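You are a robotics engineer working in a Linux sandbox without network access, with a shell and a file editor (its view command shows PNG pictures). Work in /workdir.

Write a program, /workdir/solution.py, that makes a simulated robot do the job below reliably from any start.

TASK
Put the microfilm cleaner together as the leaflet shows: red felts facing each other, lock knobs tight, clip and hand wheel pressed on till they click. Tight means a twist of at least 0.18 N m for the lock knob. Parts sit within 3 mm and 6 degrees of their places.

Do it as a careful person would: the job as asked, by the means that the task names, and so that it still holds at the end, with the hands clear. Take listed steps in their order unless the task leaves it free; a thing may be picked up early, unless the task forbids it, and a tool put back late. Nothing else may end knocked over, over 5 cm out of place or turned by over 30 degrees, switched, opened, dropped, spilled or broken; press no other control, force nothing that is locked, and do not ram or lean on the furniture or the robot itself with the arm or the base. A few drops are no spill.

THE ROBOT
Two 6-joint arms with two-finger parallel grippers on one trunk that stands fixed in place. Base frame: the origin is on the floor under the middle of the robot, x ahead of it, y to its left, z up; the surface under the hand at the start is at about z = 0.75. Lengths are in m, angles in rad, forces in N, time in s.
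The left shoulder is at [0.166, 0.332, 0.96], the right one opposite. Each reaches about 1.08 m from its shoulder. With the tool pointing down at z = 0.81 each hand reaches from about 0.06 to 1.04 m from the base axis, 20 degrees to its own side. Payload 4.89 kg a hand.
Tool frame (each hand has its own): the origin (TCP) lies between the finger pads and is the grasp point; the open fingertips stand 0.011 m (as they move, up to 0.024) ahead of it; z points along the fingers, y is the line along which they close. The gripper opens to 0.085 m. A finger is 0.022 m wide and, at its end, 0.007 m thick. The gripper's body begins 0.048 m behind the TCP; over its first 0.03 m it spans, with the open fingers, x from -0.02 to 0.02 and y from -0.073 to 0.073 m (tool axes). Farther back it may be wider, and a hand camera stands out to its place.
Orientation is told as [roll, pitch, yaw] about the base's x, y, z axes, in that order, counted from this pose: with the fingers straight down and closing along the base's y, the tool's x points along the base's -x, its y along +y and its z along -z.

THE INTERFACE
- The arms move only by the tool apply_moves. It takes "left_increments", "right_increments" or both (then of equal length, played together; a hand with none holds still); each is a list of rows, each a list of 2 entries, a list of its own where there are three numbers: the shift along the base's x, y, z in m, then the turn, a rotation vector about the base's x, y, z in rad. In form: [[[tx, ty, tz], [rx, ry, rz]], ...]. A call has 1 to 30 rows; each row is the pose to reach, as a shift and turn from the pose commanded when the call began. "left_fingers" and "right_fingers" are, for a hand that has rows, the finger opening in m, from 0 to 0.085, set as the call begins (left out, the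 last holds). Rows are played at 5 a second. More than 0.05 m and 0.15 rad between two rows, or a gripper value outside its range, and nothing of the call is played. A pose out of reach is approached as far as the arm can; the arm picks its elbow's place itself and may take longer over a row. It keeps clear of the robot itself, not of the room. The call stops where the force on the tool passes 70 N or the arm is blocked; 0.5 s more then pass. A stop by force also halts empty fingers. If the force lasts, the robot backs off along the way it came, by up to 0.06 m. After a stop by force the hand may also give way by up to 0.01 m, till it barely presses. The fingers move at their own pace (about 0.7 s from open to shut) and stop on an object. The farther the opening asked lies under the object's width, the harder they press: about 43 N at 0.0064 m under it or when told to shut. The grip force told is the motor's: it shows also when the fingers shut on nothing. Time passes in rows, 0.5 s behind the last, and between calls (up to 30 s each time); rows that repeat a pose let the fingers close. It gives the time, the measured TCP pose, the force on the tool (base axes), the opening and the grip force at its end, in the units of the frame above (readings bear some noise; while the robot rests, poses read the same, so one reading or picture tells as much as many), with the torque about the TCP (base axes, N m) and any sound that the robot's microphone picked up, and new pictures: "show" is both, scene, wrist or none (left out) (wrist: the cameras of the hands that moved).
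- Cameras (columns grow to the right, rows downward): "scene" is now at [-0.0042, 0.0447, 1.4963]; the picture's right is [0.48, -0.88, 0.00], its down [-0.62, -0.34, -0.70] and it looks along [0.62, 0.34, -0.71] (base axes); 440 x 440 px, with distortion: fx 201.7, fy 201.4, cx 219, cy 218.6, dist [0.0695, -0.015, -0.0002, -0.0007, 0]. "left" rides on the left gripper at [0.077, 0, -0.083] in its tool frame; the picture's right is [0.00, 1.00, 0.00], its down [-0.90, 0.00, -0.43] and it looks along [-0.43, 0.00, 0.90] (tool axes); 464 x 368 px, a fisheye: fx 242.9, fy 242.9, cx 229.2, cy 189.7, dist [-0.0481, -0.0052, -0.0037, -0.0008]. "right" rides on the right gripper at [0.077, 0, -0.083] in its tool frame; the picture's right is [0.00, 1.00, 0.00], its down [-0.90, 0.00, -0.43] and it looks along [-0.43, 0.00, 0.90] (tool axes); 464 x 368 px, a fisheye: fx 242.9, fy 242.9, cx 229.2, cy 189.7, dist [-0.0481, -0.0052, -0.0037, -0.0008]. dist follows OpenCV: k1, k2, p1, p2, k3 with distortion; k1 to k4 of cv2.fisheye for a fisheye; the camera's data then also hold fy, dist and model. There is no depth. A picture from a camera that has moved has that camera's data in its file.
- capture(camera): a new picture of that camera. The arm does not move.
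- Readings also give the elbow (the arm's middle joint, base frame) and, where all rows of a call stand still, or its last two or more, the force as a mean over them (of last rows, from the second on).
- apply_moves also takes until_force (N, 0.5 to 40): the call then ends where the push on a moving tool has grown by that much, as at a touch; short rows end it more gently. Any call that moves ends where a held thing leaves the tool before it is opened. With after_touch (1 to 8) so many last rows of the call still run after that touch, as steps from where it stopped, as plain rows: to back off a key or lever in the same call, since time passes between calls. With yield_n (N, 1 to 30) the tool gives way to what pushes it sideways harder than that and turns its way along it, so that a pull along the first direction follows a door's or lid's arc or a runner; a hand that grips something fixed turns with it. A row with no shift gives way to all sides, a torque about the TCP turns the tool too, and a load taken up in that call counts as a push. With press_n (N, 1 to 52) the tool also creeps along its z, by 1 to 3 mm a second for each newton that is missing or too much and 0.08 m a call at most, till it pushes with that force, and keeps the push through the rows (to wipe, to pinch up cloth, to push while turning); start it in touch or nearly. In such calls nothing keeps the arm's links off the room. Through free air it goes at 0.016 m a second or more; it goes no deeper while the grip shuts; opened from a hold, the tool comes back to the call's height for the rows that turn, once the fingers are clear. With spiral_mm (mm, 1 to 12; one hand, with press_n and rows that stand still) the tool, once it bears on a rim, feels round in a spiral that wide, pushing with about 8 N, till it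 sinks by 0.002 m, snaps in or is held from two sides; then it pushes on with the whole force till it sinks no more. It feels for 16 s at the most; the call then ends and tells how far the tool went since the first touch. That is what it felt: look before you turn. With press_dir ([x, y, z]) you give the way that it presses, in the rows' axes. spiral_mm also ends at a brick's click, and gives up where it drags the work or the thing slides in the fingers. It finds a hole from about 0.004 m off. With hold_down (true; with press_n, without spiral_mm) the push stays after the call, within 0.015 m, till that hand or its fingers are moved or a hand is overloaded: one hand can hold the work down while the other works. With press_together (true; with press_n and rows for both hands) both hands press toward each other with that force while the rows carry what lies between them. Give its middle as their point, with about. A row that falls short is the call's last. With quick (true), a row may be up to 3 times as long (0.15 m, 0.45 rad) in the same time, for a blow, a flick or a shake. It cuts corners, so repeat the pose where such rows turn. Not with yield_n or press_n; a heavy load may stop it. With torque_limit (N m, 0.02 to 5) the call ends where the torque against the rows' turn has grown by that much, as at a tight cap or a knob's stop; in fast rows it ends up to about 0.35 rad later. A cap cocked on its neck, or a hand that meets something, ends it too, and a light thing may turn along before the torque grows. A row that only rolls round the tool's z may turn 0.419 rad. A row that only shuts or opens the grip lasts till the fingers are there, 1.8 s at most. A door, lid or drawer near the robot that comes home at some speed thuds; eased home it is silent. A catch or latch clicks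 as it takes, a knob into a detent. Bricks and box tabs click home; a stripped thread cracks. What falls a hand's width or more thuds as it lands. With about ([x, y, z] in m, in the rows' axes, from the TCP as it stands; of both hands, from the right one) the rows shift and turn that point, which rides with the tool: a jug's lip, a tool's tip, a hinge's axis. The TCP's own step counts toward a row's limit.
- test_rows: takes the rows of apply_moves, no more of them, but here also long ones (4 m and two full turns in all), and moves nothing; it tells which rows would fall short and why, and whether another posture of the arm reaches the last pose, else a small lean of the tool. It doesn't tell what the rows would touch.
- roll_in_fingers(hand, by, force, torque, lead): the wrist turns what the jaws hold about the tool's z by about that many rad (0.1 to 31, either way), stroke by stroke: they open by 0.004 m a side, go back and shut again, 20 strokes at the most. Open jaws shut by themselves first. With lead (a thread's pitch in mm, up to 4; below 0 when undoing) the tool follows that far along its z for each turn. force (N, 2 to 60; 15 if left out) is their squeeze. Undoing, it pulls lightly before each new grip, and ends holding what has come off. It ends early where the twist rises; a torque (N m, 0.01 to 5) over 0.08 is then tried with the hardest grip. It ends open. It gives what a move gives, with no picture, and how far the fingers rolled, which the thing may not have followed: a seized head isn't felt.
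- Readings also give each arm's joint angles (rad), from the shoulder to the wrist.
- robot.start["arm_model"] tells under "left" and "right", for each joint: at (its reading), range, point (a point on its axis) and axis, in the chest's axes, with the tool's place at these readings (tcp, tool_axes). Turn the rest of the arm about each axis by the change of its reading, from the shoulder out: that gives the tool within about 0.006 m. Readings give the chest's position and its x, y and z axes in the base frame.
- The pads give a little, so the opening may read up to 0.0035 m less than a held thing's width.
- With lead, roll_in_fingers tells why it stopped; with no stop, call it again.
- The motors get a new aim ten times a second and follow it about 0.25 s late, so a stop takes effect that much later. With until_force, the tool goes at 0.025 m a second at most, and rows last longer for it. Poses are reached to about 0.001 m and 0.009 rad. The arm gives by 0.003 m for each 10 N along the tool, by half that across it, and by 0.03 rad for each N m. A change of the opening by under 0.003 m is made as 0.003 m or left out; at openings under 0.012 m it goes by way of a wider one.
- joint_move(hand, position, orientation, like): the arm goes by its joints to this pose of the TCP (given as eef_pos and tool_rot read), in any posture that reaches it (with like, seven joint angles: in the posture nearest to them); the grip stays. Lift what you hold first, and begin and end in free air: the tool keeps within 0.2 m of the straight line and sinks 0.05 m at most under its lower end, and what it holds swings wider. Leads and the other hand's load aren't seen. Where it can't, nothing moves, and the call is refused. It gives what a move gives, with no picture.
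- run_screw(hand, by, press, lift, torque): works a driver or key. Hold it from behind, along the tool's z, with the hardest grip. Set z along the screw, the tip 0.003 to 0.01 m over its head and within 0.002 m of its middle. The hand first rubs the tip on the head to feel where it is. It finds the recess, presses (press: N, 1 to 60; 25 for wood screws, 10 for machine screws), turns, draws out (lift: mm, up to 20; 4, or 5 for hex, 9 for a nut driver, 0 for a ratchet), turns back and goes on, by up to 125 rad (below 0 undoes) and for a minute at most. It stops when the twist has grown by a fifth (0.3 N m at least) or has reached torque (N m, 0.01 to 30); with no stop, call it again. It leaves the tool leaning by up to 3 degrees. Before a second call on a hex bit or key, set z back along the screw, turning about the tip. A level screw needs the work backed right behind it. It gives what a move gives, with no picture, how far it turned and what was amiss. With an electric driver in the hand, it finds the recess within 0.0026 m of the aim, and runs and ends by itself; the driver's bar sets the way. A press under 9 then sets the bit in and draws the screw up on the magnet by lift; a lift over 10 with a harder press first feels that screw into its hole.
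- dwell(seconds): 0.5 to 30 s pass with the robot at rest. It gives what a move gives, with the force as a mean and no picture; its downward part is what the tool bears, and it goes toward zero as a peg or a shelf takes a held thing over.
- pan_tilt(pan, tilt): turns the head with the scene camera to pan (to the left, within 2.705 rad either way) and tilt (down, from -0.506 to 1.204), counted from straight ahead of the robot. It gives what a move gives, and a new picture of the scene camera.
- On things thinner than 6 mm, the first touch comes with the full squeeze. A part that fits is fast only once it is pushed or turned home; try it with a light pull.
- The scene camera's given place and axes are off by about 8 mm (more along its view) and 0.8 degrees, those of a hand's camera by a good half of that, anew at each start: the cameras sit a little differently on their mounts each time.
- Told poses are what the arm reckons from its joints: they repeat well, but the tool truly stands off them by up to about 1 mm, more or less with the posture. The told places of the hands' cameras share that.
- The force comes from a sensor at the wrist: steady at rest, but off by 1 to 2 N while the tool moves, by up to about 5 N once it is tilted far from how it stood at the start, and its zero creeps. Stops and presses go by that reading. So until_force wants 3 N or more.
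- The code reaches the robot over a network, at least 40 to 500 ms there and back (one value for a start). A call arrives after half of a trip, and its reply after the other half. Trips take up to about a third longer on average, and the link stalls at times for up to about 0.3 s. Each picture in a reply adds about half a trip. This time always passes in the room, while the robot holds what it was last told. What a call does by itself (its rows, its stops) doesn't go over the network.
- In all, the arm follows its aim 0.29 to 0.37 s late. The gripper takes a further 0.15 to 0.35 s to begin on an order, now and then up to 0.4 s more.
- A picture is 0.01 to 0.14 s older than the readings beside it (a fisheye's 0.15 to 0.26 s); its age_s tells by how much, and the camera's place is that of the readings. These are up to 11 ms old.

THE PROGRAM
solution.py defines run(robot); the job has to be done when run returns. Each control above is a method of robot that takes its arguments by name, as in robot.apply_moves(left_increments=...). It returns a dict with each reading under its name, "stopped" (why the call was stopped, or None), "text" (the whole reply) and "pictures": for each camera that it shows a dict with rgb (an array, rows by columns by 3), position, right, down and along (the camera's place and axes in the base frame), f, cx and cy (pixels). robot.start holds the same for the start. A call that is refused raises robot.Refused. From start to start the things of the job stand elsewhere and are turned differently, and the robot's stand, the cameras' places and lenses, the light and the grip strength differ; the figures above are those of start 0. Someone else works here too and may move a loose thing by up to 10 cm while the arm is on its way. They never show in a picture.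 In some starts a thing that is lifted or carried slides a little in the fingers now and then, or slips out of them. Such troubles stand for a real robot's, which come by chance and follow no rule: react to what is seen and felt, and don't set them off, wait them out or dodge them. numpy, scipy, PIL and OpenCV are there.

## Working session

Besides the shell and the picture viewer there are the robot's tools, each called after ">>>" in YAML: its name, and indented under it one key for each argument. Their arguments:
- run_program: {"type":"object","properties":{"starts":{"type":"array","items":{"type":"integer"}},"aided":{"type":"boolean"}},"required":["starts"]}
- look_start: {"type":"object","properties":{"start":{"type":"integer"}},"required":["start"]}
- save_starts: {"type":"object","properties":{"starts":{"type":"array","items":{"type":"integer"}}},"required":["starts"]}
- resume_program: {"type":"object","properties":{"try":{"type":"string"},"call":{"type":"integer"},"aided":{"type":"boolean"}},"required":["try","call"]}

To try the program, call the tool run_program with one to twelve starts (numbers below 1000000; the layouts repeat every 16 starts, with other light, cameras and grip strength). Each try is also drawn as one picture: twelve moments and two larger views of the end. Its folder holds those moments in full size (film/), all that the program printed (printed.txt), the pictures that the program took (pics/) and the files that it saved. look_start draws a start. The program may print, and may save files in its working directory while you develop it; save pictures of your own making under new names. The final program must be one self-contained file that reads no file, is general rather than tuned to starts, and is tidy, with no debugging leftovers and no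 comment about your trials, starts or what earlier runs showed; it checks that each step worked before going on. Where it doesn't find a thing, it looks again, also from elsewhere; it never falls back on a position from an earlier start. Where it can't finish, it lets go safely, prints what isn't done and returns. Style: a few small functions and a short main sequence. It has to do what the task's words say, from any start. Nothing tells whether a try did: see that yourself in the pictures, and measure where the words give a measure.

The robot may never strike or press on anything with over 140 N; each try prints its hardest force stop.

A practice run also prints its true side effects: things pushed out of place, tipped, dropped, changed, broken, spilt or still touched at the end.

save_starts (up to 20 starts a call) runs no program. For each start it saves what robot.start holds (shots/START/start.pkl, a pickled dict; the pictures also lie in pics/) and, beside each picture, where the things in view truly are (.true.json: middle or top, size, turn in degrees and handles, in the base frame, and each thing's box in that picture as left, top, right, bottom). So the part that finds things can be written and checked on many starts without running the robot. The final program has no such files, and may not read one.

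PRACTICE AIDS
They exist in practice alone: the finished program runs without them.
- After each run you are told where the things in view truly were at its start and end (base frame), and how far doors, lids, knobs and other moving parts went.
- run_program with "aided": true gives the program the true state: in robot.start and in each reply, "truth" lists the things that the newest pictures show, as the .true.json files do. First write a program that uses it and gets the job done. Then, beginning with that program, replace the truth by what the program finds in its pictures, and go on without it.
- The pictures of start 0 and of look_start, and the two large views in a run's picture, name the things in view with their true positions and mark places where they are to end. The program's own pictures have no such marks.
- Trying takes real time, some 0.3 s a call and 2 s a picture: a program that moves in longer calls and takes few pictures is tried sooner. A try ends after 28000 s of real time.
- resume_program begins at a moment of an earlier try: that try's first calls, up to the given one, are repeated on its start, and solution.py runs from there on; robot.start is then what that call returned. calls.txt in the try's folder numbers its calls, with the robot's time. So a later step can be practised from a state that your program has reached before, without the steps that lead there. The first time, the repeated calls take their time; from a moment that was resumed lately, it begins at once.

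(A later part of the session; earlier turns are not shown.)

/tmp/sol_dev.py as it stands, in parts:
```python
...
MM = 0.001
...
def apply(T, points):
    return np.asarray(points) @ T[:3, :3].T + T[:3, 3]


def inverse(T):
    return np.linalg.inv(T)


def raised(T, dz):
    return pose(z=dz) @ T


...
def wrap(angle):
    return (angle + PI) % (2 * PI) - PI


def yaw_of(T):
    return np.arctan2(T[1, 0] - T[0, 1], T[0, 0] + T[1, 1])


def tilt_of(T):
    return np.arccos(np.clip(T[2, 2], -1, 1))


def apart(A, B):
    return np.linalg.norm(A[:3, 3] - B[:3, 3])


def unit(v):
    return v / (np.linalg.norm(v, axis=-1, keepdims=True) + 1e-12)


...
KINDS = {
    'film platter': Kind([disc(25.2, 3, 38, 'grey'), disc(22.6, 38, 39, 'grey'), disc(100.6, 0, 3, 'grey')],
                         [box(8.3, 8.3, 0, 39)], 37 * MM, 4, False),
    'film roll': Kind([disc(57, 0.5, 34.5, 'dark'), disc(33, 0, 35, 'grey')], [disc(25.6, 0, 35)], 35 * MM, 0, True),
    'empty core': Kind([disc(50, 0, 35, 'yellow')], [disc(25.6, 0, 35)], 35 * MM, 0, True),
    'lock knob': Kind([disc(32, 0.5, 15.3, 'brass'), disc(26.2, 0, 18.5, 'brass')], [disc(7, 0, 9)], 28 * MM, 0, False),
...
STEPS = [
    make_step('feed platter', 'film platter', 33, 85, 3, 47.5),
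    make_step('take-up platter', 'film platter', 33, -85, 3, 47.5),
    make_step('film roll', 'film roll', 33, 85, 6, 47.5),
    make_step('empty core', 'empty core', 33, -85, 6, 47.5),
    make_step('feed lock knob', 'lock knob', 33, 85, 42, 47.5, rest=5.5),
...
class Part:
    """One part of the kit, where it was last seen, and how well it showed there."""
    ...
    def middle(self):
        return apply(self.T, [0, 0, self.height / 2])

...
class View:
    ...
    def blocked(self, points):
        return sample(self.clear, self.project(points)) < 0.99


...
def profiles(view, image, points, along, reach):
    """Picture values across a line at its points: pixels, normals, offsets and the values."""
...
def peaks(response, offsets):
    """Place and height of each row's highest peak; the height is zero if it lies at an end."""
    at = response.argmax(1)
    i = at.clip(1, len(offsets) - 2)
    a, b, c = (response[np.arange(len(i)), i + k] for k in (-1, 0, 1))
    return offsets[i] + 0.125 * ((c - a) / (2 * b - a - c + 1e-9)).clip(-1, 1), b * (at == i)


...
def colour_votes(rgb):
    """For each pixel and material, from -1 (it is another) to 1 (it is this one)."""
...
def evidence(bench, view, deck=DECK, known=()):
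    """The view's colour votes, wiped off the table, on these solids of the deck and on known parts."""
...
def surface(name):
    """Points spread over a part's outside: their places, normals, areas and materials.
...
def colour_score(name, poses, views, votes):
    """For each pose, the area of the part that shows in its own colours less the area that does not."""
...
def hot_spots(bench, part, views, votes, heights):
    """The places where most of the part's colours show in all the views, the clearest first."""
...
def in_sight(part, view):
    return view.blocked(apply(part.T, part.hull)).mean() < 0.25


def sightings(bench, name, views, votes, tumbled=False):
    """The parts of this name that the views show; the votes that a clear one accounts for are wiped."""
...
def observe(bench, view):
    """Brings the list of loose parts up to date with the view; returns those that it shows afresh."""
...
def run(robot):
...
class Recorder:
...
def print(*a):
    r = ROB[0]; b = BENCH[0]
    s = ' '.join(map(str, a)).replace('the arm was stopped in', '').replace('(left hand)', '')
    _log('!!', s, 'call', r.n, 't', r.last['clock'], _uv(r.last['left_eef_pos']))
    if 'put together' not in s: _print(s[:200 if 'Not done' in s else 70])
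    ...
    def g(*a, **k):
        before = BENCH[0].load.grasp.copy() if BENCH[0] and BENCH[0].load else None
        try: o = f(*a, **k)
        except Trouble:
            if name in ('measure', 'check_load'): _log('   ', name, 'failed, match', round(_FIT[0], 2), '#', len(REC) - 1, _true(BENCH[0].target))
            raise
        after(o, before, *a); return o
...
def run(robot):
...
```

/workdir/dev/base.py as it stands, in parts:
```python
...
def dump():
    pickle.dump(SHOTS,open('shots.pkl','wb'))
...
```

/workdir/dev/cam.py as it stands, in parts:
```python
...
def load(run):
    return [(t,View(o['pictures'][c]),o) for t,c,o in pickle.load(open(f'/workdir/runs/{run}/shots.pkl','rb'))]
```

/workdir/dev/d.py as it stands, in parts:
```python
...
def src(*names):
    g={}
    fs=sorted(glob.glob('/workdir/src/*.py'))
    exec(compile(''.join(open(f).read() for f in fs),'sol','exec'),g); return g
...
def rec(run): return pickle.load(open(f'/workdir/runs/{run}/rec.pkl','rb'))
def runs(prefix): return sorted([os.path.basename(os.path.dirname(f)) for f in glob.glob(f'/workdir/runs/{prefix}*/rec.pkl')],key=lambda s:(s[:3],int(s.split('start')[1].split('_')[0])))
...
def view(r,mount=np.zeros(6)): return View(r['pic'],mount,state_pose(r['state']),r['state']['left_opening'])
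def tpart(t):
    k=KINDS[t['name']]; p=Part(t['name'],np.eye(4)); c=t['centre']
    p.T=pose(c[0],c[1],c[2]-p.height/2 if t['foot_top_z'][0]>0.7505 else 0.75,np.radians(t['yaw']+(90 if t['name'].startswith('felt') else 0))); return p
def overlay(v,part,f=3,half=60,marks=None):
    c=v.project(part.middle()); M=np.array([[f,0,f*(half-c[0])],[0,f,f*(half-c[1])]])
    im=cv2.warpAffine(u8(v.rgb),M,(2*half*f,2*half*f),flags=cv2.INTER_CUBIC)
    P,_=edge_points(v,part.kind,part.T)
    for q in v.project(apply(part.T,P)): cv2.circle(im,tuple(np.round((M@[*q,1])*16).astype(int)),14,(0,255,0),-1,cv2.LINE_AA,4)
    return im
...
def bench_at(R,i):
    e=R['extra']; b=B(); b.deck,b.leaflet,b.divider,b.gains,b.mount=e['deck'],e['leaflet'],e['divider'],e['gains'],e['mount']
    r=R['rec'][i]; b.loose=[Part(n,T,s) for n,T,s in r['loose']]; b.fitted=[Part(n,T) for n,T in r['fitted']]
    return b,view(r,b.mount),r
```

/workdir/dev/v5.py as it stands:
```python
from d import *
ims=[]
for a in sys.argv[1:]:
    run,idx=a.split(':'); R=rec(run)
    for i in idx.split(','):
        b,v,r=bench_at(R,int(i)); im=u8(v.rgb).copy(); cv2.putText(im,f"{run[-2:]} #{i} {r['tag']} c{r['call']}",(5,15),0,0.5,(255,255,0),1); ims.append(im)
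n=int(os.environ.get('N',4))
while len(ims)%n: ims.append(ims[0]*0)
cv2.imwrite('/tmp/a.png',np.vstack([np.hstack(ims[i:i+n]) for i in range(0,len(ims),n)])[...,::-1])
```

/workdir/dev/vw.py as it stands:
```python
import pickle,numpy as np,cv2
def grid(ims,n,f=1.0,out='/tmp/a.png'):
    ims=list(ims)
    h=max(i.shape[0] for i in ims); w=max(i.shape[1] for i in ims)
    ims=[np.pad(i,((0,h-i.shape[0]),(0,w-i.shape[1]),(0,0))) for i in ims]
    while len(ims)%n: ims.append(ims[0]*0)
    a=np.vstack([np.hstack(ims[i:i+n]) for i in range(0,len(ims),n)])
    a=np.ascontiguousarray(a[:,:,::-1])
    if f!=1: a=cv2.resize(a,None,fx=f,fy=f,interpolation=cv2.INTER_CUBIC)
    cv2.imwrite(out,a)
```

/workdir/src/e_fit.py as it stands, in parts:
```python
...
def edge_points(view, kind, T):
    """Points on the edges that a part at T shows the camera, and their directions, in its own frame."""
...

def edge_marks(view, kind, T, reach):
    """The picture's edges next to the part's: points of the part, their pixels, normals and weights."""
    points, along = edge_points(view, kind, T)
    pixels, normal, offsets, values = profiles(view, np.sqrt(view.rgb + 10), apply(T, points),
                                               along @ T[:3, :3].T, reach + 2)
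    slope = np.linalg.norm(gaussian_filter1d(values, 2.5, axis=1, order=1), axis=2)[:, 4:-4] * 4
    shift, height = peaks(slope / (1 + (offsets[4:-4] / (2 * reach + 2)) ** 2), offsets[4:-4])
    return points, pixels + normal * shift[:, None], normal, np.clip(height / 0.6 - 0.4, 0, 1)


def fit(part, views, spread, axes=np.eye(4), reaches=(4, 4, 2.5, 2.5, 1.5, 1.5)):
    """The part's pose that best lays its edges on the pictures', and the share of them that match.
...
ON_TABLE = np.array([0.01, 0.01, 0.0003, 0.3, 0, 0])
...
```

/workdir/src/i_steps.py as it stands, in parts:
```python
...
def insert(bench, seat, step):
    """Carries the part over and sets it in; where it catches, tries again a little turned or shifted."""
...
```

```bash
cd /workdir && cat > dev/s2.py <<'EOF'
from d import *
from multiprocessing import Pool
TIGHT_=np.array([0.0007,0.0005,0.001,0.005,0.015,0.005])
def one(run):
    R=rec(run); out=[]; seen=set()
    for i,r in enumerate(R['rec']):
        if r['tag']!='check_load' or R['rec'][i-1]['tag']!='grip': continue
        b,v,r=bench_at(R,i); name,T,G=r['target']; p=Part(name,v.hand@inverse(G))
        ts=[t for t in r['truth'] if t['name']==name]
        if not ts: continue
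        t=min(ts,key=lambda t:np.linalg.norm(p.middle()-t['centre']))
        e=v.hand[:3,:3].T@(t['centre']-p.middle())*1e3
        sp=TIGHT_+[0,0,0,0.1*(name in('film platter','hand wheel')),0,0]
        res=[]
        for dz in (0,-2,-4,-6,-8):
            T2,m=fit(Part(name,raised(p.T,dz*MM)),[v],sp,v.hand,(2.5,2.5,1.5,1.5)); d=v.hand[:3,:3].T@(Part(name,T2).middle()-p.middle())*1e3
            res.append((m,d))
        k=int(np.argmax([m for m,_ in res]))
        out.append((run[-2:],i,name,e,t['tilt'],np.degrees(tilt_of(p.T)),[m for m,_ in res],res[0][1],res[k][1]))
    return out
A=sum(Pool(2).map(one,[r for r in runs('013')+runs('015') if not r.endswith('76')]),[])
pickle.dump(A,open('/tmp/s2.pkl','wb')); print(len(A))
for a in A:
    m=a[6]
    if max(m)>m[0]+0.03 or m[0]<0.62 or abs(a[3][2])>1.8 or abs(a[3][0])>1.8 or abs(a[4]-a[5])%180>1.5 or abs(a[7][2])>1.2: print(a[0],a[1],a[2][-8:],'true',a[3].round(1),a[4],round(a[5]),np.round(m,2),a[7].round(1),a[8].round(1))
for n in KINDS: print(n,np.percentile([a[6][0] for a in A if a[2]==n],[0,10,50]))
EOF
python3 dev/s2.py
```

```text
201
64 36 pty core true [-0.3  0.2 -1.7] 0 0 [0.86 0.86 0.86 0.86 0.49] [ 0.5  0.4 -1.4] [ 0.5  0.4 -1.4]
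64 55 ock knob true [-0.2  0.4 -2.4] 0 0 [0.69 0.7  0.7  0.4  0.39] [-0.1  0.2 -0.3] [ 0.7  0.1 -1.4]
64 60 ad block true [-0.1 -0.3 -0. ] 0 0 [0.73 0.76 0.49 0.46 0.48] [ 0.1  0.3 -0. ] [ 0.7  0.2 -0.9]
64 80 t roller true [-0.5  0.1 -0.5] 0 0 [0.92 0.94 0.95 0.11 0.15] [ 0.6  0.1 -0.6] [ 1.3  0.1 -1.6]
66 32 pty core true [-0.  -0.3 -0.3] 1 0 [0.94 0.97 0.97 0.97 0.1 ] [0.4 0.2 0.2] [ 0.6  0.2 -0. ]
66 37 ock knob true [-0.1  0.   0. ] 0 0 [0.76 0.72 0.8  0.23 0.26] [-0.1  0.  -0.4] [ 0.7  0.1 -1.6]
66 72 e roller true [-0.5  0.1 -0.2] 0 0 [0.79 0.83 0.84 0.3  0.31] [-0.3 -0.  -0.3] [ 0.5 -0.1 -1.5]
67 27 ilm roll true [0.6 0.8 0.5] 0 0 [0.85 0.86 0.9  0.28 0.21] [ 0.7  0.4 -0.6] [ 0.8  0.4 -1.1]
67 53 ad block true [ 0.1  2.7 -4.4] 11 1 [0.16 0.21 0.21 0.06 0.06] [-0.4 -0.2 -0.3] [-0.8 -1.4 -2.1]
67 76 t roller true [ 0.5  0.2 -0.2] 0 0 [0.82 0.88 0.92 0.12 0.16] [ 0.5  0.1 -0.2] [ 1.1  0.2 -1.1]
68 32 pty core true [ 0.2 -0.6 -2. ] 0 0 [0.95 0.99 0.99 0.98 0.11] [ 0.5  0.2 -0.8] [ 0.7  0.2 -1. ]
68 38 ock knob true [ 0.   0.3 -1.9] 0 0 [0.85 0.84 0.83 0.32 0.3 ] [-0.2  0.  -0.1] [-0.2  0.  -0.1]
68 43 ock knob true [-1.6 -0.6 -0.7] 0 0 [0.61 0.61 0.29 0.27 0.22] [ 0.1 -0.  -0.4] [ 0.1 -0.  -0.4]
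68 56 ad block true [-0.5 -1.  -1. ] 0 0 [0.77 0.79 0.82 0.49 0.51] [-0.1  0.1 -0.3] [ 0.9  0.1 -1.9]
69 49 ad block true [ 0.7  1.  -0.7] 2 0 [0.72 0.73 0.71 0.74 0.52] [-0.5  0.1 -1.4] [ 1.  -0.2 -4.3]
69 113 nd wheel true [ 1.  -0.7  0.5] 0 0 [0.84 0.87 0.86 0.73 0.31] [-0.4 -0.1 -0.3] [-0.2 -0.2 -0.6]
70 26  platter true [ 0.3  0.2 -2.1] 0 0 [0.67 0.7  0.7  0.62 0.16] [-0.5 -0.3 -0.9] [-0.2 -0.3 -2. ]
70 36 ilm roll true [ 0.6 -0.  -0.6] 0 0 [0.82 0.82 0.87 0.22 0.17] [ 1.1 -0.  -0.6] [ 1.2 -0.  -1.2]
70 41 pty core true [ 0.7 -0.6 -1.2] 0 0 [0.94 0.92 0.88 0.86 0.13] [ 0.8 -0.1 -1.3] [ 0.8 -0.1 -1.3]
70 61 ad block true [0.4 0.2 0.5] 0 0 [0.74 0.78 0.82 0.48 0.52] [ 0.2 -0.1  0.2] [ 1.2 -0.1 -1.9]
70 67 ad block true [ 0.6 -0.2 -2.9] 2 0 [0.45 0.62 0.52 0.48 0.22] [ 0.3 -0.   0.6] [-0.5 -0.  -2.2]
70 72 pad clip true [ 0.3 -0.5 -2.4] 0 0 [0.79 0.81 0.85 0.87 0.52] [-0.2 -0.1 -1.3] [ 0.3 -0.1 -2.7]
70 77 t roller true [ 0.3  0.3 -7.4] 0 0 [0.32 0.79 0.86 0.9  0.9 ] [-1.4 -0.2 -1.2] [ 0.6 -0.4 -7.7]
71 17  platter true [-1.   0.2 -2. ] 0 0 [0.86 0.86 0.86 0.21 0.21] [-0.1  0.  -1.1] [-0.1  0.  -1.1]
71 38 pty core true [ 0.2  0.9 -0.5] 0 0 [0.9  0.98 0.97 0.07 0.1 ] [ 1.1  0.7 -0.1] [ 1.3  0.7 -0.3]
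71 86 e roller true [-0.2 -0.  -1.1] 0 0 [0.55 0.55 0.4  0.33 0.25] [-0.4  0.1 -0. ] [-0.4  0.1 -0. ]
72 17  platter true [-0.2  0.6  0.2] 0 0 [0.88 0.91 0.92 0.32 0.23] [-0.1  0.7 -0.9] [ 0.1  0.7 -1.3]
72 27 ilm roll true [0.2 0.2 2. ] 0 0 [0.97 0.97 0.32 0.21 0.15] [ 0.3  1.  -0.2] [ 0.3  1.  -0.2]
72 81 ad block true [ 1.  -0.3 -1.8] 170 0 [0.63 0.67 0.24 0.24 0.22] [-0.1  0.5 -0.7] [-0.7  0.5 -0.3]
72 87 ad block true [0.7 1.  1.4] 180 0 [0.79 0.88 0.89 0.52 0.57] [ 0.1  0.8 -0.4] [ 1.2  0.9 -2. ]
72 100 ad block true [0.5 0.7 1.1] 180 0 [0.74 0.69 0.78 0.41 0.4 ] [ 0.3  0.6 -0.4] [ 1.3  0.7 -1.9]
72 417 e roller true [ 1.2  0.8 -1. ] 0 0 [0.38 0.61 0.42 0.21 0.15] [ 0.1 -0.1  0.2] [-0.8  0.5 -0.5]
73 22  platter true [-0.6 -0.6 -1.4] 0 0 [0.88 0.89 0.87 0.35 0.24] [ 0.5  0.5 -1.3] [ 0.6  0.5 -1.5]
73 61 ad block true [-1.4 -0.9  0.2] 0 0 [0.69 0.73 0.76 0.38 0.45] [-0.2  0.2 -0.4] [ 1.   0.4 -2.4]
74 33 pty core true [-0.3 -0.2  0.1] 0 0 [0.91 0.89 0.88 0.94 0.14] [ 0.5  0.  -0.2] [ 1.  -0.  -1.1]
77 38 ock knob true [ 0.4 -0.5 -7.6] 0 0 [0.19 0.28 0.7  0.71 0.73] [ 0.2 -0.3  0.3] [ 0.5  0.  -7.3]
77 95 ock knob true [ 0.8 -0.2  0.1] 1 0 [0.57 0.55 0.28 0.28 0.15] [ 0.5 -0.   0.9] [ 0.5 -0.   0.9]
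77 102 ock knob true [ 0.2 -0.6  0. ] 0 0 [0.78 0.78 0.81 0.3  0.25] [0.  0.1 0.2] [ 1.1  0.1 -1.2]
78 62 ad block true [-0.1  0.3  2. ] 0 0 [0.97 0.97 0.59 0.62 0.63] [-0.2  0.   0.1] [-0.2  0.   0.1]
78 69 ad block true [ 0.8 -0.1 -2.6] 2 0 [0.43 0.88 0.84 0.84 0.32] [ 0.3 -0.1  0.8] [-0.5 -0.  -2.5]
78 84 ad block true [1.5 0.  0.5] 2 0 [0.44 0.48 0.16 0.5  0.5 ] [ 0.2 -0.   0.1] [-3.2 -0.  -6.5]
79 22  platter true [  4.2   0.5 -12.1] 14 0 [0.15 0.18 0.22 0.21 0.18] [ 0.2 -0.2 -0.5] [ 0.5  0.2 -3.9]
79 36 pty core true [ 1.   0.  -3.1] 0 0 [0.87 0.89 0.9  0.91 0.9 ] [ 0.7  0.6 -2.3] [ 1.2  0.6 -3.2]
79 51 ad block true [ 1.   0.  -0.1] 0 0 [0.88 0.88 0.94 0.45 0.5 ] [-0.   0.3 -0.4] [ 1.   0.2 -2.2]
film platter [0.15 0.77 0.87]
film roll [0.8  0.83 0.95]
empty core [0.83 0.87 0.94]
lock knob [0.19 0.68 0.79]
felt pad block [0.16 0.63 0.83]
pad clip [0.79 0.86 0.93]
dust roller [0.32 0.83 0.97]
guide roller [0.38 0.58 0.74]
hand wheel [0.7  0.72 0.81]
```

```bash
cd /workdir && python3 dev/v5.py 015_start72:62,63,64,69,81 015_start78:87,93,95 && python3 - <<'EOF'
import sys; sys.path.insert(0,'dev')
from d import *
for run,idx in (('015_start72',(65,70,81)),('015_start78',(96,))):
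    R=rec(run)
    for i in idx:
        n,T,G=R['rec'][i]['target']; print(run,i,R['rec'][i]['tag'],'tcp',G[:3,3]*1e3,'tip',apply(G,[0,0,-0.024])*1e3,'z',G[:3,2],'y',G[:3,1])
EOF
```

```text
015_start72 65 inspect tcp [22.07  0.   44.45] tip [ 1.23 -0.   32.55] z [0.87 0.   0.5 ] y [-0.  1. -0.]
015_start72 70 inspect tcp [23.    0.01 44.25] tip [ 1.82 -0.   32.94] z [0.88 0.   0.47] y [-0.  1.  0.]
015_start72 81 check_load tcp [12.34  0.   44.02] tip [-4.86 -0.   27.29] z [0.72 0.   0.7 ] y [ 0. -1.  0.]
015_start78 96 inspect tcp [21.49 -0.   44.3 ] tip [ 0.56  0.   32.55] z [ 0.87 -0.    0.49] y [0. 1. 0.]
```

View /tmp/a.png

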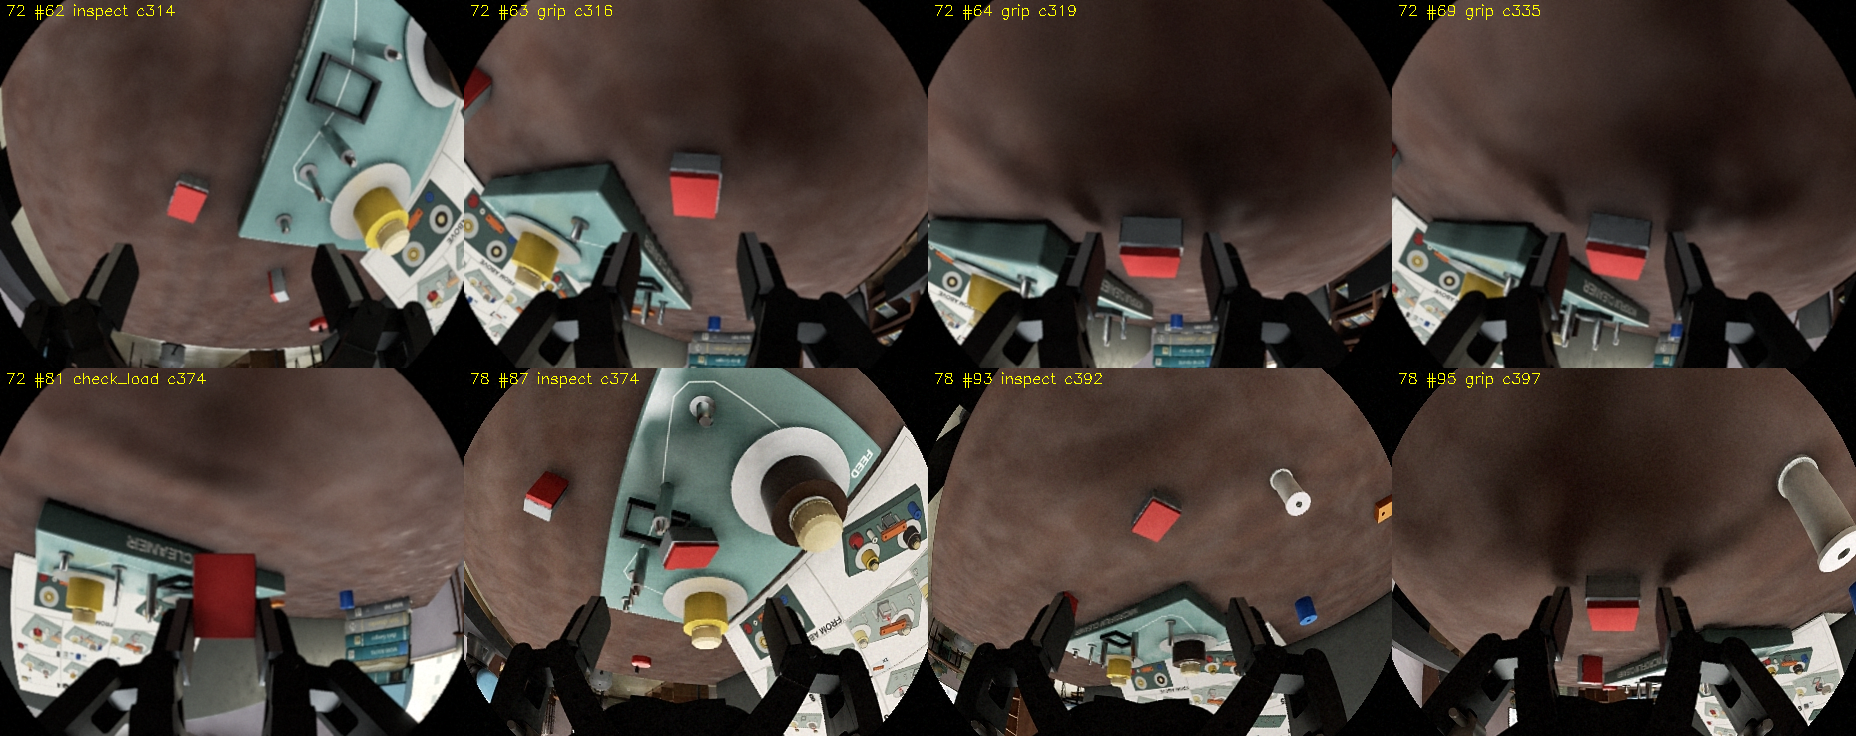

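```bash
cd /workdir && awk '/^dust roller/{f=1} f' runs/015_start72/log.txt | cut -c1-150 | sed -n '7,16p'; grep -n -A14 "guide roller t.*views" runs/015_start72/log.txt | cut -c1-170 | head -50; python3 - <<'EOF'
import sys; sys.path.insert(0,'dev')
from d import *
R=rec('015_start72'); print(R['extra']['gains'])
for i in range(8,16):
    r=R['rec'][i]; print(i,r['tag'],[t['centre'] for t in r['truth'] if t['name']=='guide roller'],[(T[:3,3].round(3),round(s,3)) for n,T,s in r['loose'] if n=='guide roller'])
EOF
```

```text
guide roller t 988.7 call 542 #127 spot [  92. -128.  -10.] -> None loose 2
guide roller t 1004.9 call 548 #130 spot [ 98. -68. -10.] -> None loose 2
guide roller t 1021.4 call 554 #133 spot [-88.  -8. -10.] -> None loose 2
guide roller t 1036.7 call 560 #136 spot [-94.  46. -10.] -> None loose 2
guide roller t 1050.6 call 566 #139 spot [-94. -62. -10.] -> None loose 2
guide roller t 1066.6 call 572 #142 spot [-82. 166. -10.] -> None loose 1
guide roller t 1082.8 call 578 #145 spot [  -4. -164.  -10.] -> None loose 1
guide roller t 1098.7 call 584 #148 spot [242. 256. -10.] -> None loose 1
guide roller t 1113.2 call 590 #151 spot [ 92. 130. -10.] -> None loose 1
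guide roller t 1126.8 call 596 #154 spot [272. 238. -10.] -> None loose 0
215:guide roller t 2393.9 call 1121 #414 spot [278. 238. -10.] -> [261. 256.  -9.] views 1 | true [0.5 1.2 0.4] tilt 0/0 loose 2
216-    ferry 0.6 0.6 [ 80. 390. -29.]
217-    measure 0.69  | true [-0.2  0.6 -0.1] tilt 0/0
218-    measure 0.6  | true [ 0.   0.6 -0.7] tilt 0/0
219-    load 0.67 #417 SLID [0.5 0.1 0.2] rot [-0.  -5.4  0. ]  | true [-0.8  0.7 -0.1] tilt 0/6
220:guide roller t 2426.0 call 1137 #419 spot [ 80. 390.  -9.] -> [ 81. 391.  -9.] views 1 | true [-0.2 -0.5  0.7] tilt 0/0 loose 2
221-    measure 0.71  | true [ 0.3 -0.5  0.3] tilt 0/0
222-    measure 0.69  | true [ 0.5 -0.6  0.5] tilt 0/0
223-    load 0.63 #422 SLID [-0.6  0.6  0.2] rot [ 0.1  0.1 -0. ]  | true [0.4 0.3 0.8] tilt 0/0
224-    lower True [0.5 0.2 0.5] call 1148
225-    sits [False] 0.6 #423  | true [0.1 0.4 0.6] tilt 0/0
226-!! guide roller: the part does not sit in its place call 1152 t 2453.4 [-55. -70.  99.]
227-guide roller t 2468.7 call 1159 #426 spot [-54. -70.  23.] -> None loose 1
228-guide roller t 2499.5 call 1175 #434 spot [  92. -122.  -10.] -> None loose 1
229-guide roller t 2515.4 call 1181 #437 spot [ 98. -62. -10.] -> None loose 1
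230-guide roller t 2531.4 call 1187 #440 spot [ 98. -20. -10.] -> None loose 1
231:guide roller t 2546.8 call 1193 #443 spot [-94. -50. -10.] -> [-55. -70.  24.] views 3 | true [0.1 1.1 0.2] tilt 0/0 loose 2
232-    sits True 0.75 #444  | true [0.1 1.1 0.2] tilt 0/0
233-hand wheel t 2553.2 call 1197 #445 spot [ 191. -449.  -10.] -> [ 193. -448.  -10.] views 1 | true [ 0.7 -0.3  0.8] tilt 0/0 dyaw 0.7 loose 1
234-    ferry 0.3 0.3 [  50. -360.  -29.]
235-    measure 0.69  | true [ 1.6 -0.4  0.8] tilt 0/0 dyaw 0.9
236-    measure 0.69  | true [ 1.6 -0.3  0.7] tilt 0/0 dyaw 1.2
237-    load 0.72 #448 SLID [ 0.3  1.1 -0.5] rot [-0.   0.9  1.5]  | true [ 0.8 -0.7  0.8] tilt 0/1 dyaw 2.7
238-hand wheel t 2588.3 call 1215 #451 spot [  50. -360.   -9.] -> [  50. -360.   -9.] views 3 | true [0.7 0.9 0.1] tilt 0/0 dyaw 0.3 loose 1
239-    measure 0.75  | true [ 1.2 -0.4  0.6] tilt 0/0 dyaw 0.4
240-    measure 0.72  | true [ 1.3 -0.4  0.8] tilt 0/0 dyaw 0.2
241-    load 0.71 #454 SLID [ 0.5  0.7 -0.1] rot [-0.   0.4  0.3]  | true [ 0.2 -0.7  1.5] tilt 0/1 dyaw 0.5
242-    lower True [-0.6  0.1 -0.5] call 1226
243-   [heard] 2631.1 snap
244-    sits False 0.52 #455  | true [0.  0.4 1.1] tilt 0/0 dyaw -25.0
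245-!! hand wheel: the part does not sit in its place call 1236 t 2633.6 [ -54. -123.  106.]
[1.   0.97 0.92]
8 find_deck [] []
9 survey [] []
10 survey [] []
11 survey [] []
12 survey [[0.922, 0.607, 0.77]] []
13 survey [[0.922, 0.607, 0.77]] []
14 inspect [[0.922, 0.607, 0.77]] []
15 grip [] []
```

```bash
cd /workdir && python3 dev/v5.py 015_start72:2,12,13,152,153,154,414,423
```

```text
(no output)
```

View /tmp/a.png

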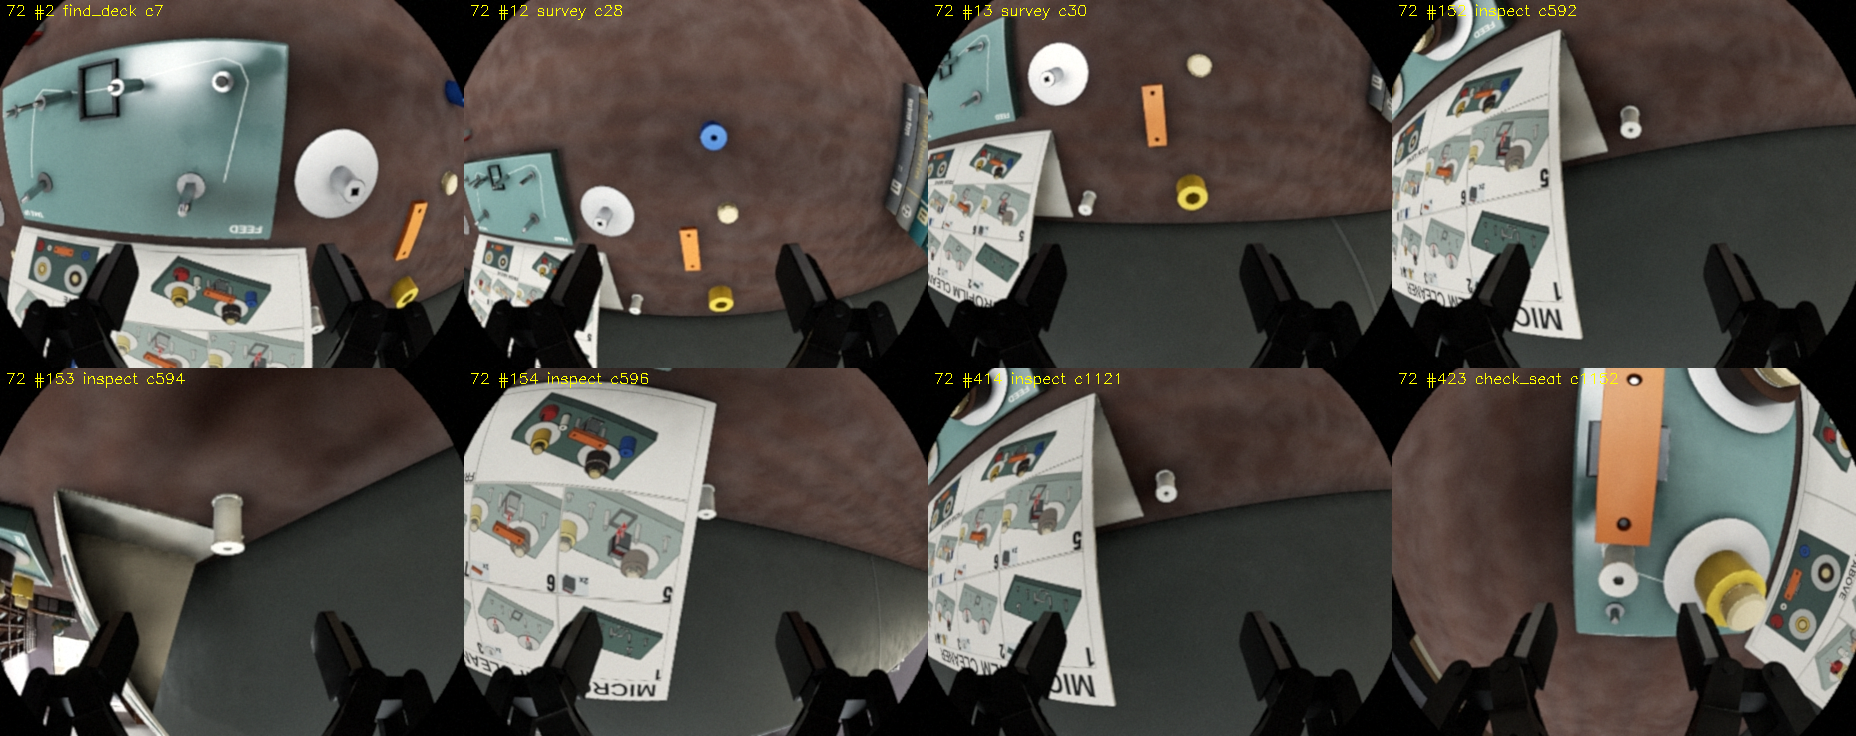

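```bash
cd /workdir && cat > dev/g1.py <<'EOF'
"""recall of the survey and of first glances"""
from d import *
from multiprocessing import Pool
def one(run):
    R=rec(run); idx=[i for i,r in enumerate(R['rec']) if r['tag']=='survey'][:5]
    b,_,_=bench_at(R,idx[0]); T={}
    for i in idx:
        _,v,r=bench_at(R,i); observe(b,v)
        for t in r['truth']:
            if t['name'] in KINDS: T[(t['name'],tuple(np.round(t['centre'],2)))]=t
    near=lambda p,t:p.name==t['name'] and np.linalg.norm(p.middle()-t['centre'])<0.012
    miss=[(t['name'],np.round(apply(inverse(b.deck),t['centre'])[:2]*1e3)) for t in T.values() if not any(near(p,t) for p in b.loose)]
    false=[(p.name,np.round(apply(inverse(b.deck),p.middle())[:2]*1e3)) for p in b.loose if not any(near(p,t) for t in T.values())]
    gl=[]
    for i,r in enumerate(R['rec'][:140]):
        if r['tag']=='inspect' and R['rec'][i-1]['tag']!='inspect':
            b,v,r=bench_at(R,i); name=STEPS[len(b.fitted)].name; c=apply(v.hand,[-0.02,0,-0.15])
            ts=[t for t in r['truth'] if t['name']==name and t['tilt']==0 and t['foot_top_z'][0]<0.752 and np.linalg.norm((t['centre']-c)[:2])<0.08 and in_sight(tpart(t),v)]
            if ts and not any(near(p,t) for p in observe(b,v) for t in ts): gl.append((i,name))
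    return f"{run} gains {b.gains} miss {miss} false {false} glance {gl}".replace('array','')
for s in Pool(2).imap(one,[r for p in sys.argv[1:] for r in runs(p) if rec(r)['extra']['deck'] is not None]): print(s)
EOF
python3 dev/g1.py 013 015
cat > dev/g2.py <<'EOF'
from d import *
PAL=np.array([(110,70,50),(0,160,160),(255,255,255),(0,0,0),(255,255,0),(200,170,90),(255,128,0),(255,0,0),(0,0,255)],np.uint8)
ims=[]
for a in sys.argv[1:]:
    run,i,name=a.split(':'); R=rec(run); b,v,r=bench_at(R,int(i)); t=min([t for t in r['truth'] if name in t['name']],key=lambda t:np.linalg.norm((t['centre']-v.hand[:3,3])[:2])); p=tpart(t); name=p.name
    vo=evidence(b,v); lab=PAL[colour_votes(v.rgb*b.gains).argmax(0)]; lab[np.abs(vo).max(0)==0]//=3
    whole=surface(name)[2].sum(); T,m=fit(p,[v],ON_TABLE)
    print(a,'colour',colour_score(name,T[None],[v],[vo])/whole,'unmasked',colour_score(name,T[None],[v],[colour_votes(v.rgb*b.gains)*v.clear])/whole,'match',round(m,2),'spots',[np.round((s-p.middle())[:2]*1e3) for s in hot_spots(b,p,[v],[vo],np.array([p.height/2]))])
    o=overlay(v,p,3,40); v.rgb=lab.astype(np.float32); ims.append(np.vstack([o,overlay(v,p,3,40)]))
cv2.imwrite('/tmp/a.png',np.hstack(ims)[...,::-1])
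EOF
python3 dev/g2.py 015_start72:12:guide 015_start72:13:guide 015_start72:152:guide 015_start72:153:guide 015_start72:414:guide 015_start72:423:guide
```

```text
013_start64 gains [1.   1.02 1.06] miss [] false [] glance [(38, 'lock knob'), (44, 'lock knob'), (51, 'lock knob'), (62, 'felt pad block'), (69, 'pad clip'), (75, 'dust roller'), (82, 'guide roller'), (97, 'hand wheel')]
013_start65 gains [0.92 0.96 0.99] miss [] false [] glance [(34, 'lock knob'), (40, 'lock knob'), (51, 'felt pad block'), (73, 'hand wheel')]
013_start66 gains [0.99 1.07 1.11] miss [] false [] glance [(68, 'guide roller'), (74, 'hand wheel')]
013_start67 gains [0.96 0.99 1.03] miss [] false [] glance [(43, 'lock knob'), (49, 'felt pad block'), (60, 'felt pad block'), (72, 'dust roller'), (78, 'guide roller'), (84, 'hand wheel')]
015_start68 gains [0.98 0.96 0.91] miss [] false [] glance [(34, 'lock knob'), (44, 'lock knob'), (51, 'felt pad block'), (58, 'felt pad block'), (74, 'guide roller')]
015_start69 gains [0.99 0.93 0.88] miss [] false [] glance [(29, 'empty core'), (40, 'lock knob'), (51, 'felt pad block'), (57, 'felt pad block'), (85, 'pad clip'), (92, 'dust roller'), (104, 'hand wheel')]
015_start70 gains [1.02 1.03 1.11] miss [] false [] glance [(52, 'lock knob'), (63, 'felt pad block'), (79, 'guide roller'), (85, 'hand wheel')]
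015_start71 gains [1.1  1.1  1.09] miss [] false [] glance [(29, 'empty core'), (34, 'empty core'), (49, 'lock knob'), (55, 'felt pad block'), (62, 'felt pad block'), (69, 'pad clip'), (81, 'guide roller'), (88, 'hand wheel')]
015_start72 gains [1.   0.97 0.92] miss [('guide roller', ([262., 257.]))] false [] glance [(33, 'empty core'), (40, 'lock knob'), (46, 'lock knob'), (102, 'felt pad block'), (108, 'pad clip')]
015_start73 gains [0.94 0.97 1.02] miss [] false [] glance [(34, 'lock knob'), (45, 'lock knob'), (51, 'felt pad block'), (57, 'felt pad block'), (62, 'felt pad block'), (74, 'dust roller'), (86, 'guide roller'), (92, 'hand wheel')]
015_start74 gains [0.95 1.01 1.09] miss [] false [] glance [(24, 'film roll'), (35, 'lock knob'), (51, 'felt pad block')]
015_start75 gains [0.98 0.97 1.02] miss [] false [] glance [(28, 'film roll'), (44, 'lock knob'), (55, 'felt pad block'), (66, 'dust roller'), (72, 'guide roller'), (79, 'hand wheel')]
015_start77 gains [1.03 1.02 1.02] miss [] false [] glance [(29, 'empty core')]
015_start78 gains [0.96 0.95 0.95] miss [] false [] glance [(28, 'film roll'), (39, 'lock knob'), (45, 'lock knob'), (51, 'felt pad block'), (57, 'felt pad block'), (64, 'felt pad block')]
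015_start79 gains [1.02 1.   0.99] miss [] false [] glance [(53, 'felt pad block')]
015_start72:12:guide colour [-0.05] unmasked [-0.06] match 0.7 spots [array([-242.,  -19.]), array([-230.,  -49.]), array([-212.,   -7.]), array([-266.,  -49.]), array([-284.,  -13.])]
015_start72:13:guide colour [-0.03] unmasked [-0.03] match 0.85 spots [array([-230.,  -13.]), array([-218.,  -55.]), array([-14.,  -1.]), array([-194.,  -31.]), array([-194.,    5.])]
015_start72:152:guide colour [-0.01] unmasked [-0.01] match 0.76 spots [array([-14.,  -1.]), array([ 16., -13.])]
015_start72:153:guide colour [-0.09] unmasked [-0.17] match 0.83 spots []
015_start72:414:guide colour [0.05] unmasked [0.05] match 0.69 spots [array([-14.,  -1.]), array([ 16., -13.])]
015_start72:423:guide colour [0.] unmasked [-0.01] match 0.61 spots []
```

View /tmp/a.png

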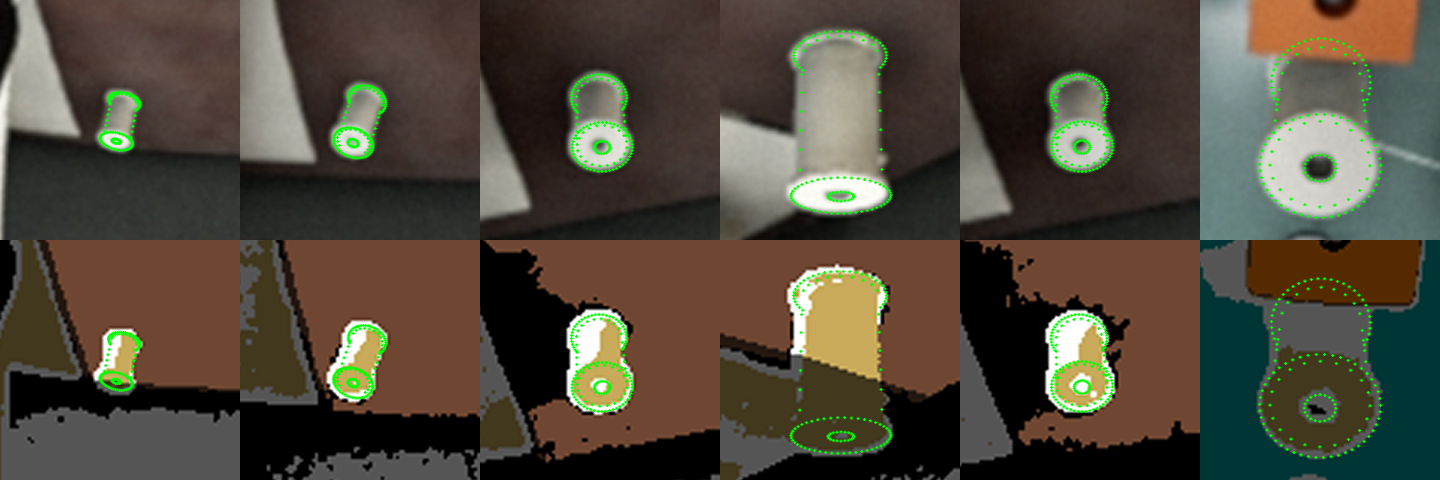

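```bash
cd /workdir && python3 dev/g2.py 013_start67:43:knob 013_start67:49:felt 013_start67:72:dust 013_start67:84:wheel 015_start71:29:core 015_start71:69:clip; python3 - <<'EOF'
import sys; sys.path.insert(0,'dev')
from d import *
for run,i in (('013_start67',43),('013_start67',49),('013_start67',72),('013_start67',84),('015_start71',29),('015_start71',69)):
    R=rec(run); b,v,r=bench_at(R,i); name=STEPS[len(b.fitted)].name
    print(name,[round(p.score,4) for p in b.loose if p.name==name],[(round(p.score,4),round(fit(p,[v],ON_TABLE)[1],2)) for p in sightings(b,name,[v],[evidence(b,v)])], v.place.round(3), r['pic'].get('age_s'))
EOF
```

```text
013_start67:43:knob colour [0.25] unmasked [0.25] match 0.48 spots [array([ 2., -0.])]
013_start67:49:felt colour [0.22] unmasked [0.22] match 0.69 spots [array([1., 1.])]
013_start67:72:dust colour [0.17] unmasked [0.17] match 0.91 spots [array([ 4., -1.])]
013_start67:84:wheel colour [0.21] unmasked [0.21] match 0.61 spots [array([-2., -2.])]
015_start71:29:core colour [0.2] unmasked [0.2] match 1.0 spots [array([-1.,  1.]), array([ 41., -17.])]
015_start71:69:clip colour [0.32] unmasked [0.32] match 0.95 spots [array([ 1., -1.])]
lock knob [np.float64(0.0141)] [] [ 0.8  -0.06  0.97] 0.222
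felt pad block [np.float64(0.0921), np.float64(0.0379)] [(np.float64(0.008), 0.65)] [0.78 0.07 1.07] 0.221
dust roller [np.float64(0.0814)] [(np.float64(0.066), 0.93)] [0.63 0.82 0.97] 0.22
hand wheel [np.float64(0.0645)] [(np.float64(0.0105), 0.5)] [0.52 0.04 0.97] 0.216
empty core [np.float64(0.1366)] [(np.float64(0.0413), 0.99)] [0.75 0.59 1.07] 0.208
pad clip [np.float64(0.2565)] [(np.float64(0.1992), 0.93)] [0.33 0.46 0.96] 0.196
```

View /tmp/a.png

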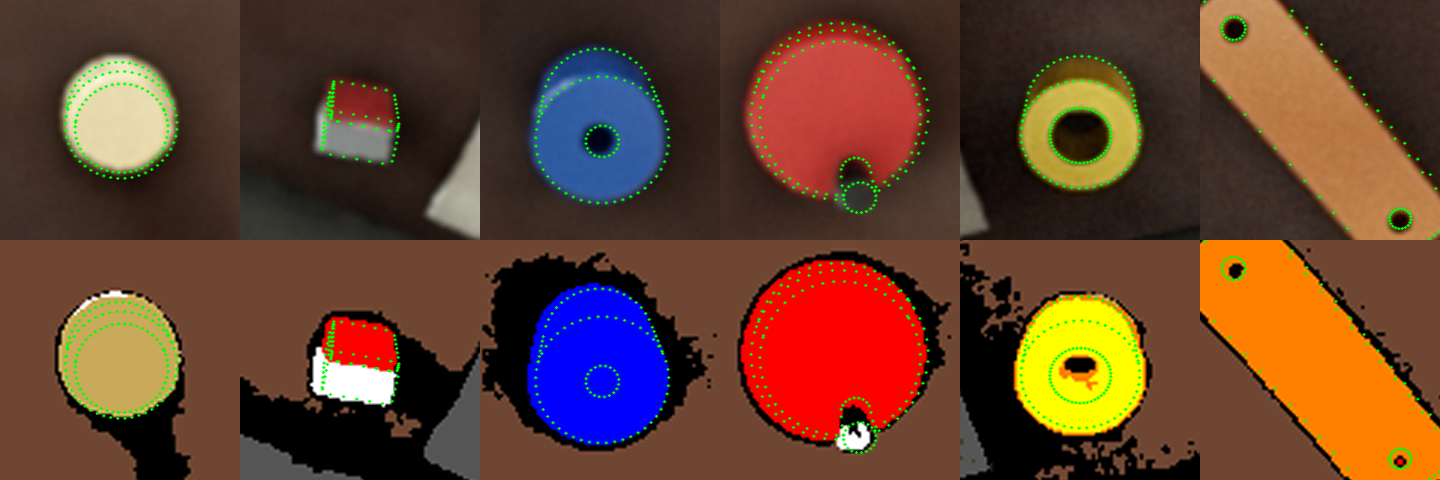

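```bash
cd /workdir && cat > dev/g3.py <<'EOF'
"""cache of (view, true part) samples"""
from d import *
S=[]
for run in runs('013')+runs('015'):
    R=rec(run)
    if R['extra']['deck'] is None: continue
    for i,r in enumerate(R['rec'][:125]):
        if r['tag'] in('survey','inspect','grip','check_seat'):
            v=view(r,R['extra']['mount'])
            for t in r['truth']:
                if t['name'] in KINDS and t['tilt']==0:
                    p=tpart(t); d=np.linalg.norm(v.place-p.middle())
                    if d<0.42 and v.blocked(apply(p.T,p.hull)).mean()==0 and unit(v.place-p.middle())[2]>0.7 and t['foot_top_z'][0]<0.752: S.append((run,i,r['tag'],t,d))
pickle.dump(S,open('/tmp/S.pkl','wb')); print(len(S))
EOF
python3 dev/g3.py; cat > dev/g4.py <<'EOF'
from d import *
from multiprocessing import Pool
S=pickle.load(open('/tmp/S.pkl','rb'))
def one(run):
    R=rec(run); g=src(); out=[]
    def marks(view,kind,T,reach):
        points,along=edge_points(view,kind,T)
        pixels,normal,offsets,values=profiles(view,view.rgb+10,apply(T,points),along@T[:3,:3].T,reach+2)
        p=P[0]; lin=values**p
        slope=np.linalg.norm(gaussian_filter1d(lin,2.5,axis=1,order=1),axis=2)[:,4:-4]*4
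        slope/= (values.mean((1,2))**(p-0.5)*2*p)[:,None]+1e-9
        shift,height=peaks(slope/(1+(offsets[4:-4]/(2*reach+2))**2),offsets[4:-4])
        return points,pixels+normal*shift[:,None],normal,np.clip(height/0.6-0.4,0,1)
    g['edge_marks']=marks; P=[0]
    for s in [s for s in S if s[0]==run][::3]:
        v=view(R['rec'][s[1]],R['extra']['mount']); p=tpart(s[3]); row=[]
        for P[0] in (0.5,1,1.5,2.2):
            T,m=g['fit'](p,[v],ON_TABLE); n=p.kind.symmetry
            row.append((m,apart(T,p.T)*1e3,abs(wrap(yaw_of(T)-yaw_of(p.T)))*57.3*(n>0)))
        out.append((p.name,s[4],row))
    return out
A=sum(Pool(2).map(one,sorted({s[0] for s in S})),[])
for n in KINDS:
  for near in (True,False):
    X=np.array([a[2] for a in A if a[0]==n and (a[1]<0.25)==near]); print(f'{n[-8:]:8}',near,len(X),'med',np.median(X[...,0],0),'p5',np.percentile(X[...,0],5,0),'pos',X[...,1].mean(0),'yaw',X[...,2].mean(0))
EOF
time python3 dev/g4.py
```

```text
1154
 platter True 13 med [0.73 0.74 0.74 0.74] p5 [0.66 0.71 0.71 0.71] pos [0.8  0.82 0.84 0.87] yaw [0.8  0.61 0.65 0.93]
 platter False 22 med [0.71 0.71 0.71 0.7 ] p5 [0.52 0.51 0.53 0.52] pos [0.92 0.9  0.89 0.94] yaw [1.5  1.36 1.67 1.75]
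ilm roll True 21 med [0.9  0.91 0.91 0.88] p5 [0.78 0.83 0.83 0.81] pos [0.72 0.71 0.72 0.72] yaw [0. 0. 0. 0.]
ilm roll False 5 med [0.77 0.86 0.88 0.88] p5 [0.55 0.65 0.76 0.78] pos [1.42 1.37 1.44 1.49] yaw [0. 0. 0. 0.]
pty core True 15 med [0.97 0.98 0.98 0.95] p5 [0.89 0.93 0.92 0.85] pos [0.77 0.74 0.72 0.72] yaw [0. 0. 0. 0.]
pty core False 6 med [0.92 0.99 0.98 0.97] p5 [0.77 0.98 0.97 0.95] pos [0.71 0.62 0.64 0.65] yaw [0. 0. 0. 0.]
ock knob True 52 med [0.8  0.8  0.8  0.76] p5 [0.56 0.59 0.57 0.59] pos [0.98 0.97 0.96 0.96] yaw [0. 0. 0. 0.]
ock knob False 18 med [0.73 0.76 0.78 0.76] p5 [0.55 0.61 0.64 0.68] pos [1.03 1.04 1.03 0.98] yaw [0. 0. 0. 0.]
ad block True 64 med [0.89 0.89 0.87 0.83] p5 [0.76 0.76 0.74 0.69] pos [1.01 1.03 1.03 1.06] yaw [0.56 0.56 0.6  0.77]
ad block False 16 med [0.85 0.86 0.84 0.81] p5 [0.75 0.77 0.77 0.73] pos [1.06 1.08 1.11 1.21] yaw [0.77 0.8  0.89 1.37]
pad clip True 18 med [0.95 0.98 0.93 0.9 ] p5 [0.81 0.88 0.86 0.81] pos [0.99 1.01 1.02 1.01] yaw [0.37 0.33 0.32 0.31]
pad clip False 11 med [0.91 0.9  0.9  0.89] p5 [0.87 0.89 0.85 0.82] pos [1.27 1.22 1.21 1.21] yaw [0.28 0.3  0.31 0.32]
t roller True 22 med [0.96 0.97 0.96 0.91] p5 [0.9  0.89 0.88 0.82] pos [0.96 0.96 0.98 1.  ] yaw [0. 0. 0. 0.]
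t roller False 17 med [0.93 0.94 0.93 0.91] p5 [0.83 0.87 0.86 0.83] pos [0.73 0.71 0.72 0.72] yaw [0. 0. 0. 0.]
e roller True 29 med [0.71 0.75 0.76 0.76] p5 [0.52 0.68 0.68 0.65] pos [1.14 1.08 1.06 1.05] yaw [0. 0. 0. 0.]
e roller False 12 med [0.77 0.78 0.79 0.81] p5 [0.67 0.72 0.74 0.76] pos [1.27 1.16 1.13 1.12] yaw [0. 0. 0. 0.]
nd wheel True 33 med [0.78 0.81 0.8  0.77] p5 [0.62 0.64 0.65 0.61] pos [1.09 1.08 1.07 1.08] yaw [1.65 1.46 1.24 1.07]
nd wheel False 14 med [0.77 0.8  0.77 0.73] p5 [0.64 0.64 0.65 0.63] pos [1.13 1.25 1.37 1.51] yaw [1.71 0.86 1.27 1.86]
real	0m15.282s
user	0m28.052s
sys	0m0.357s
```

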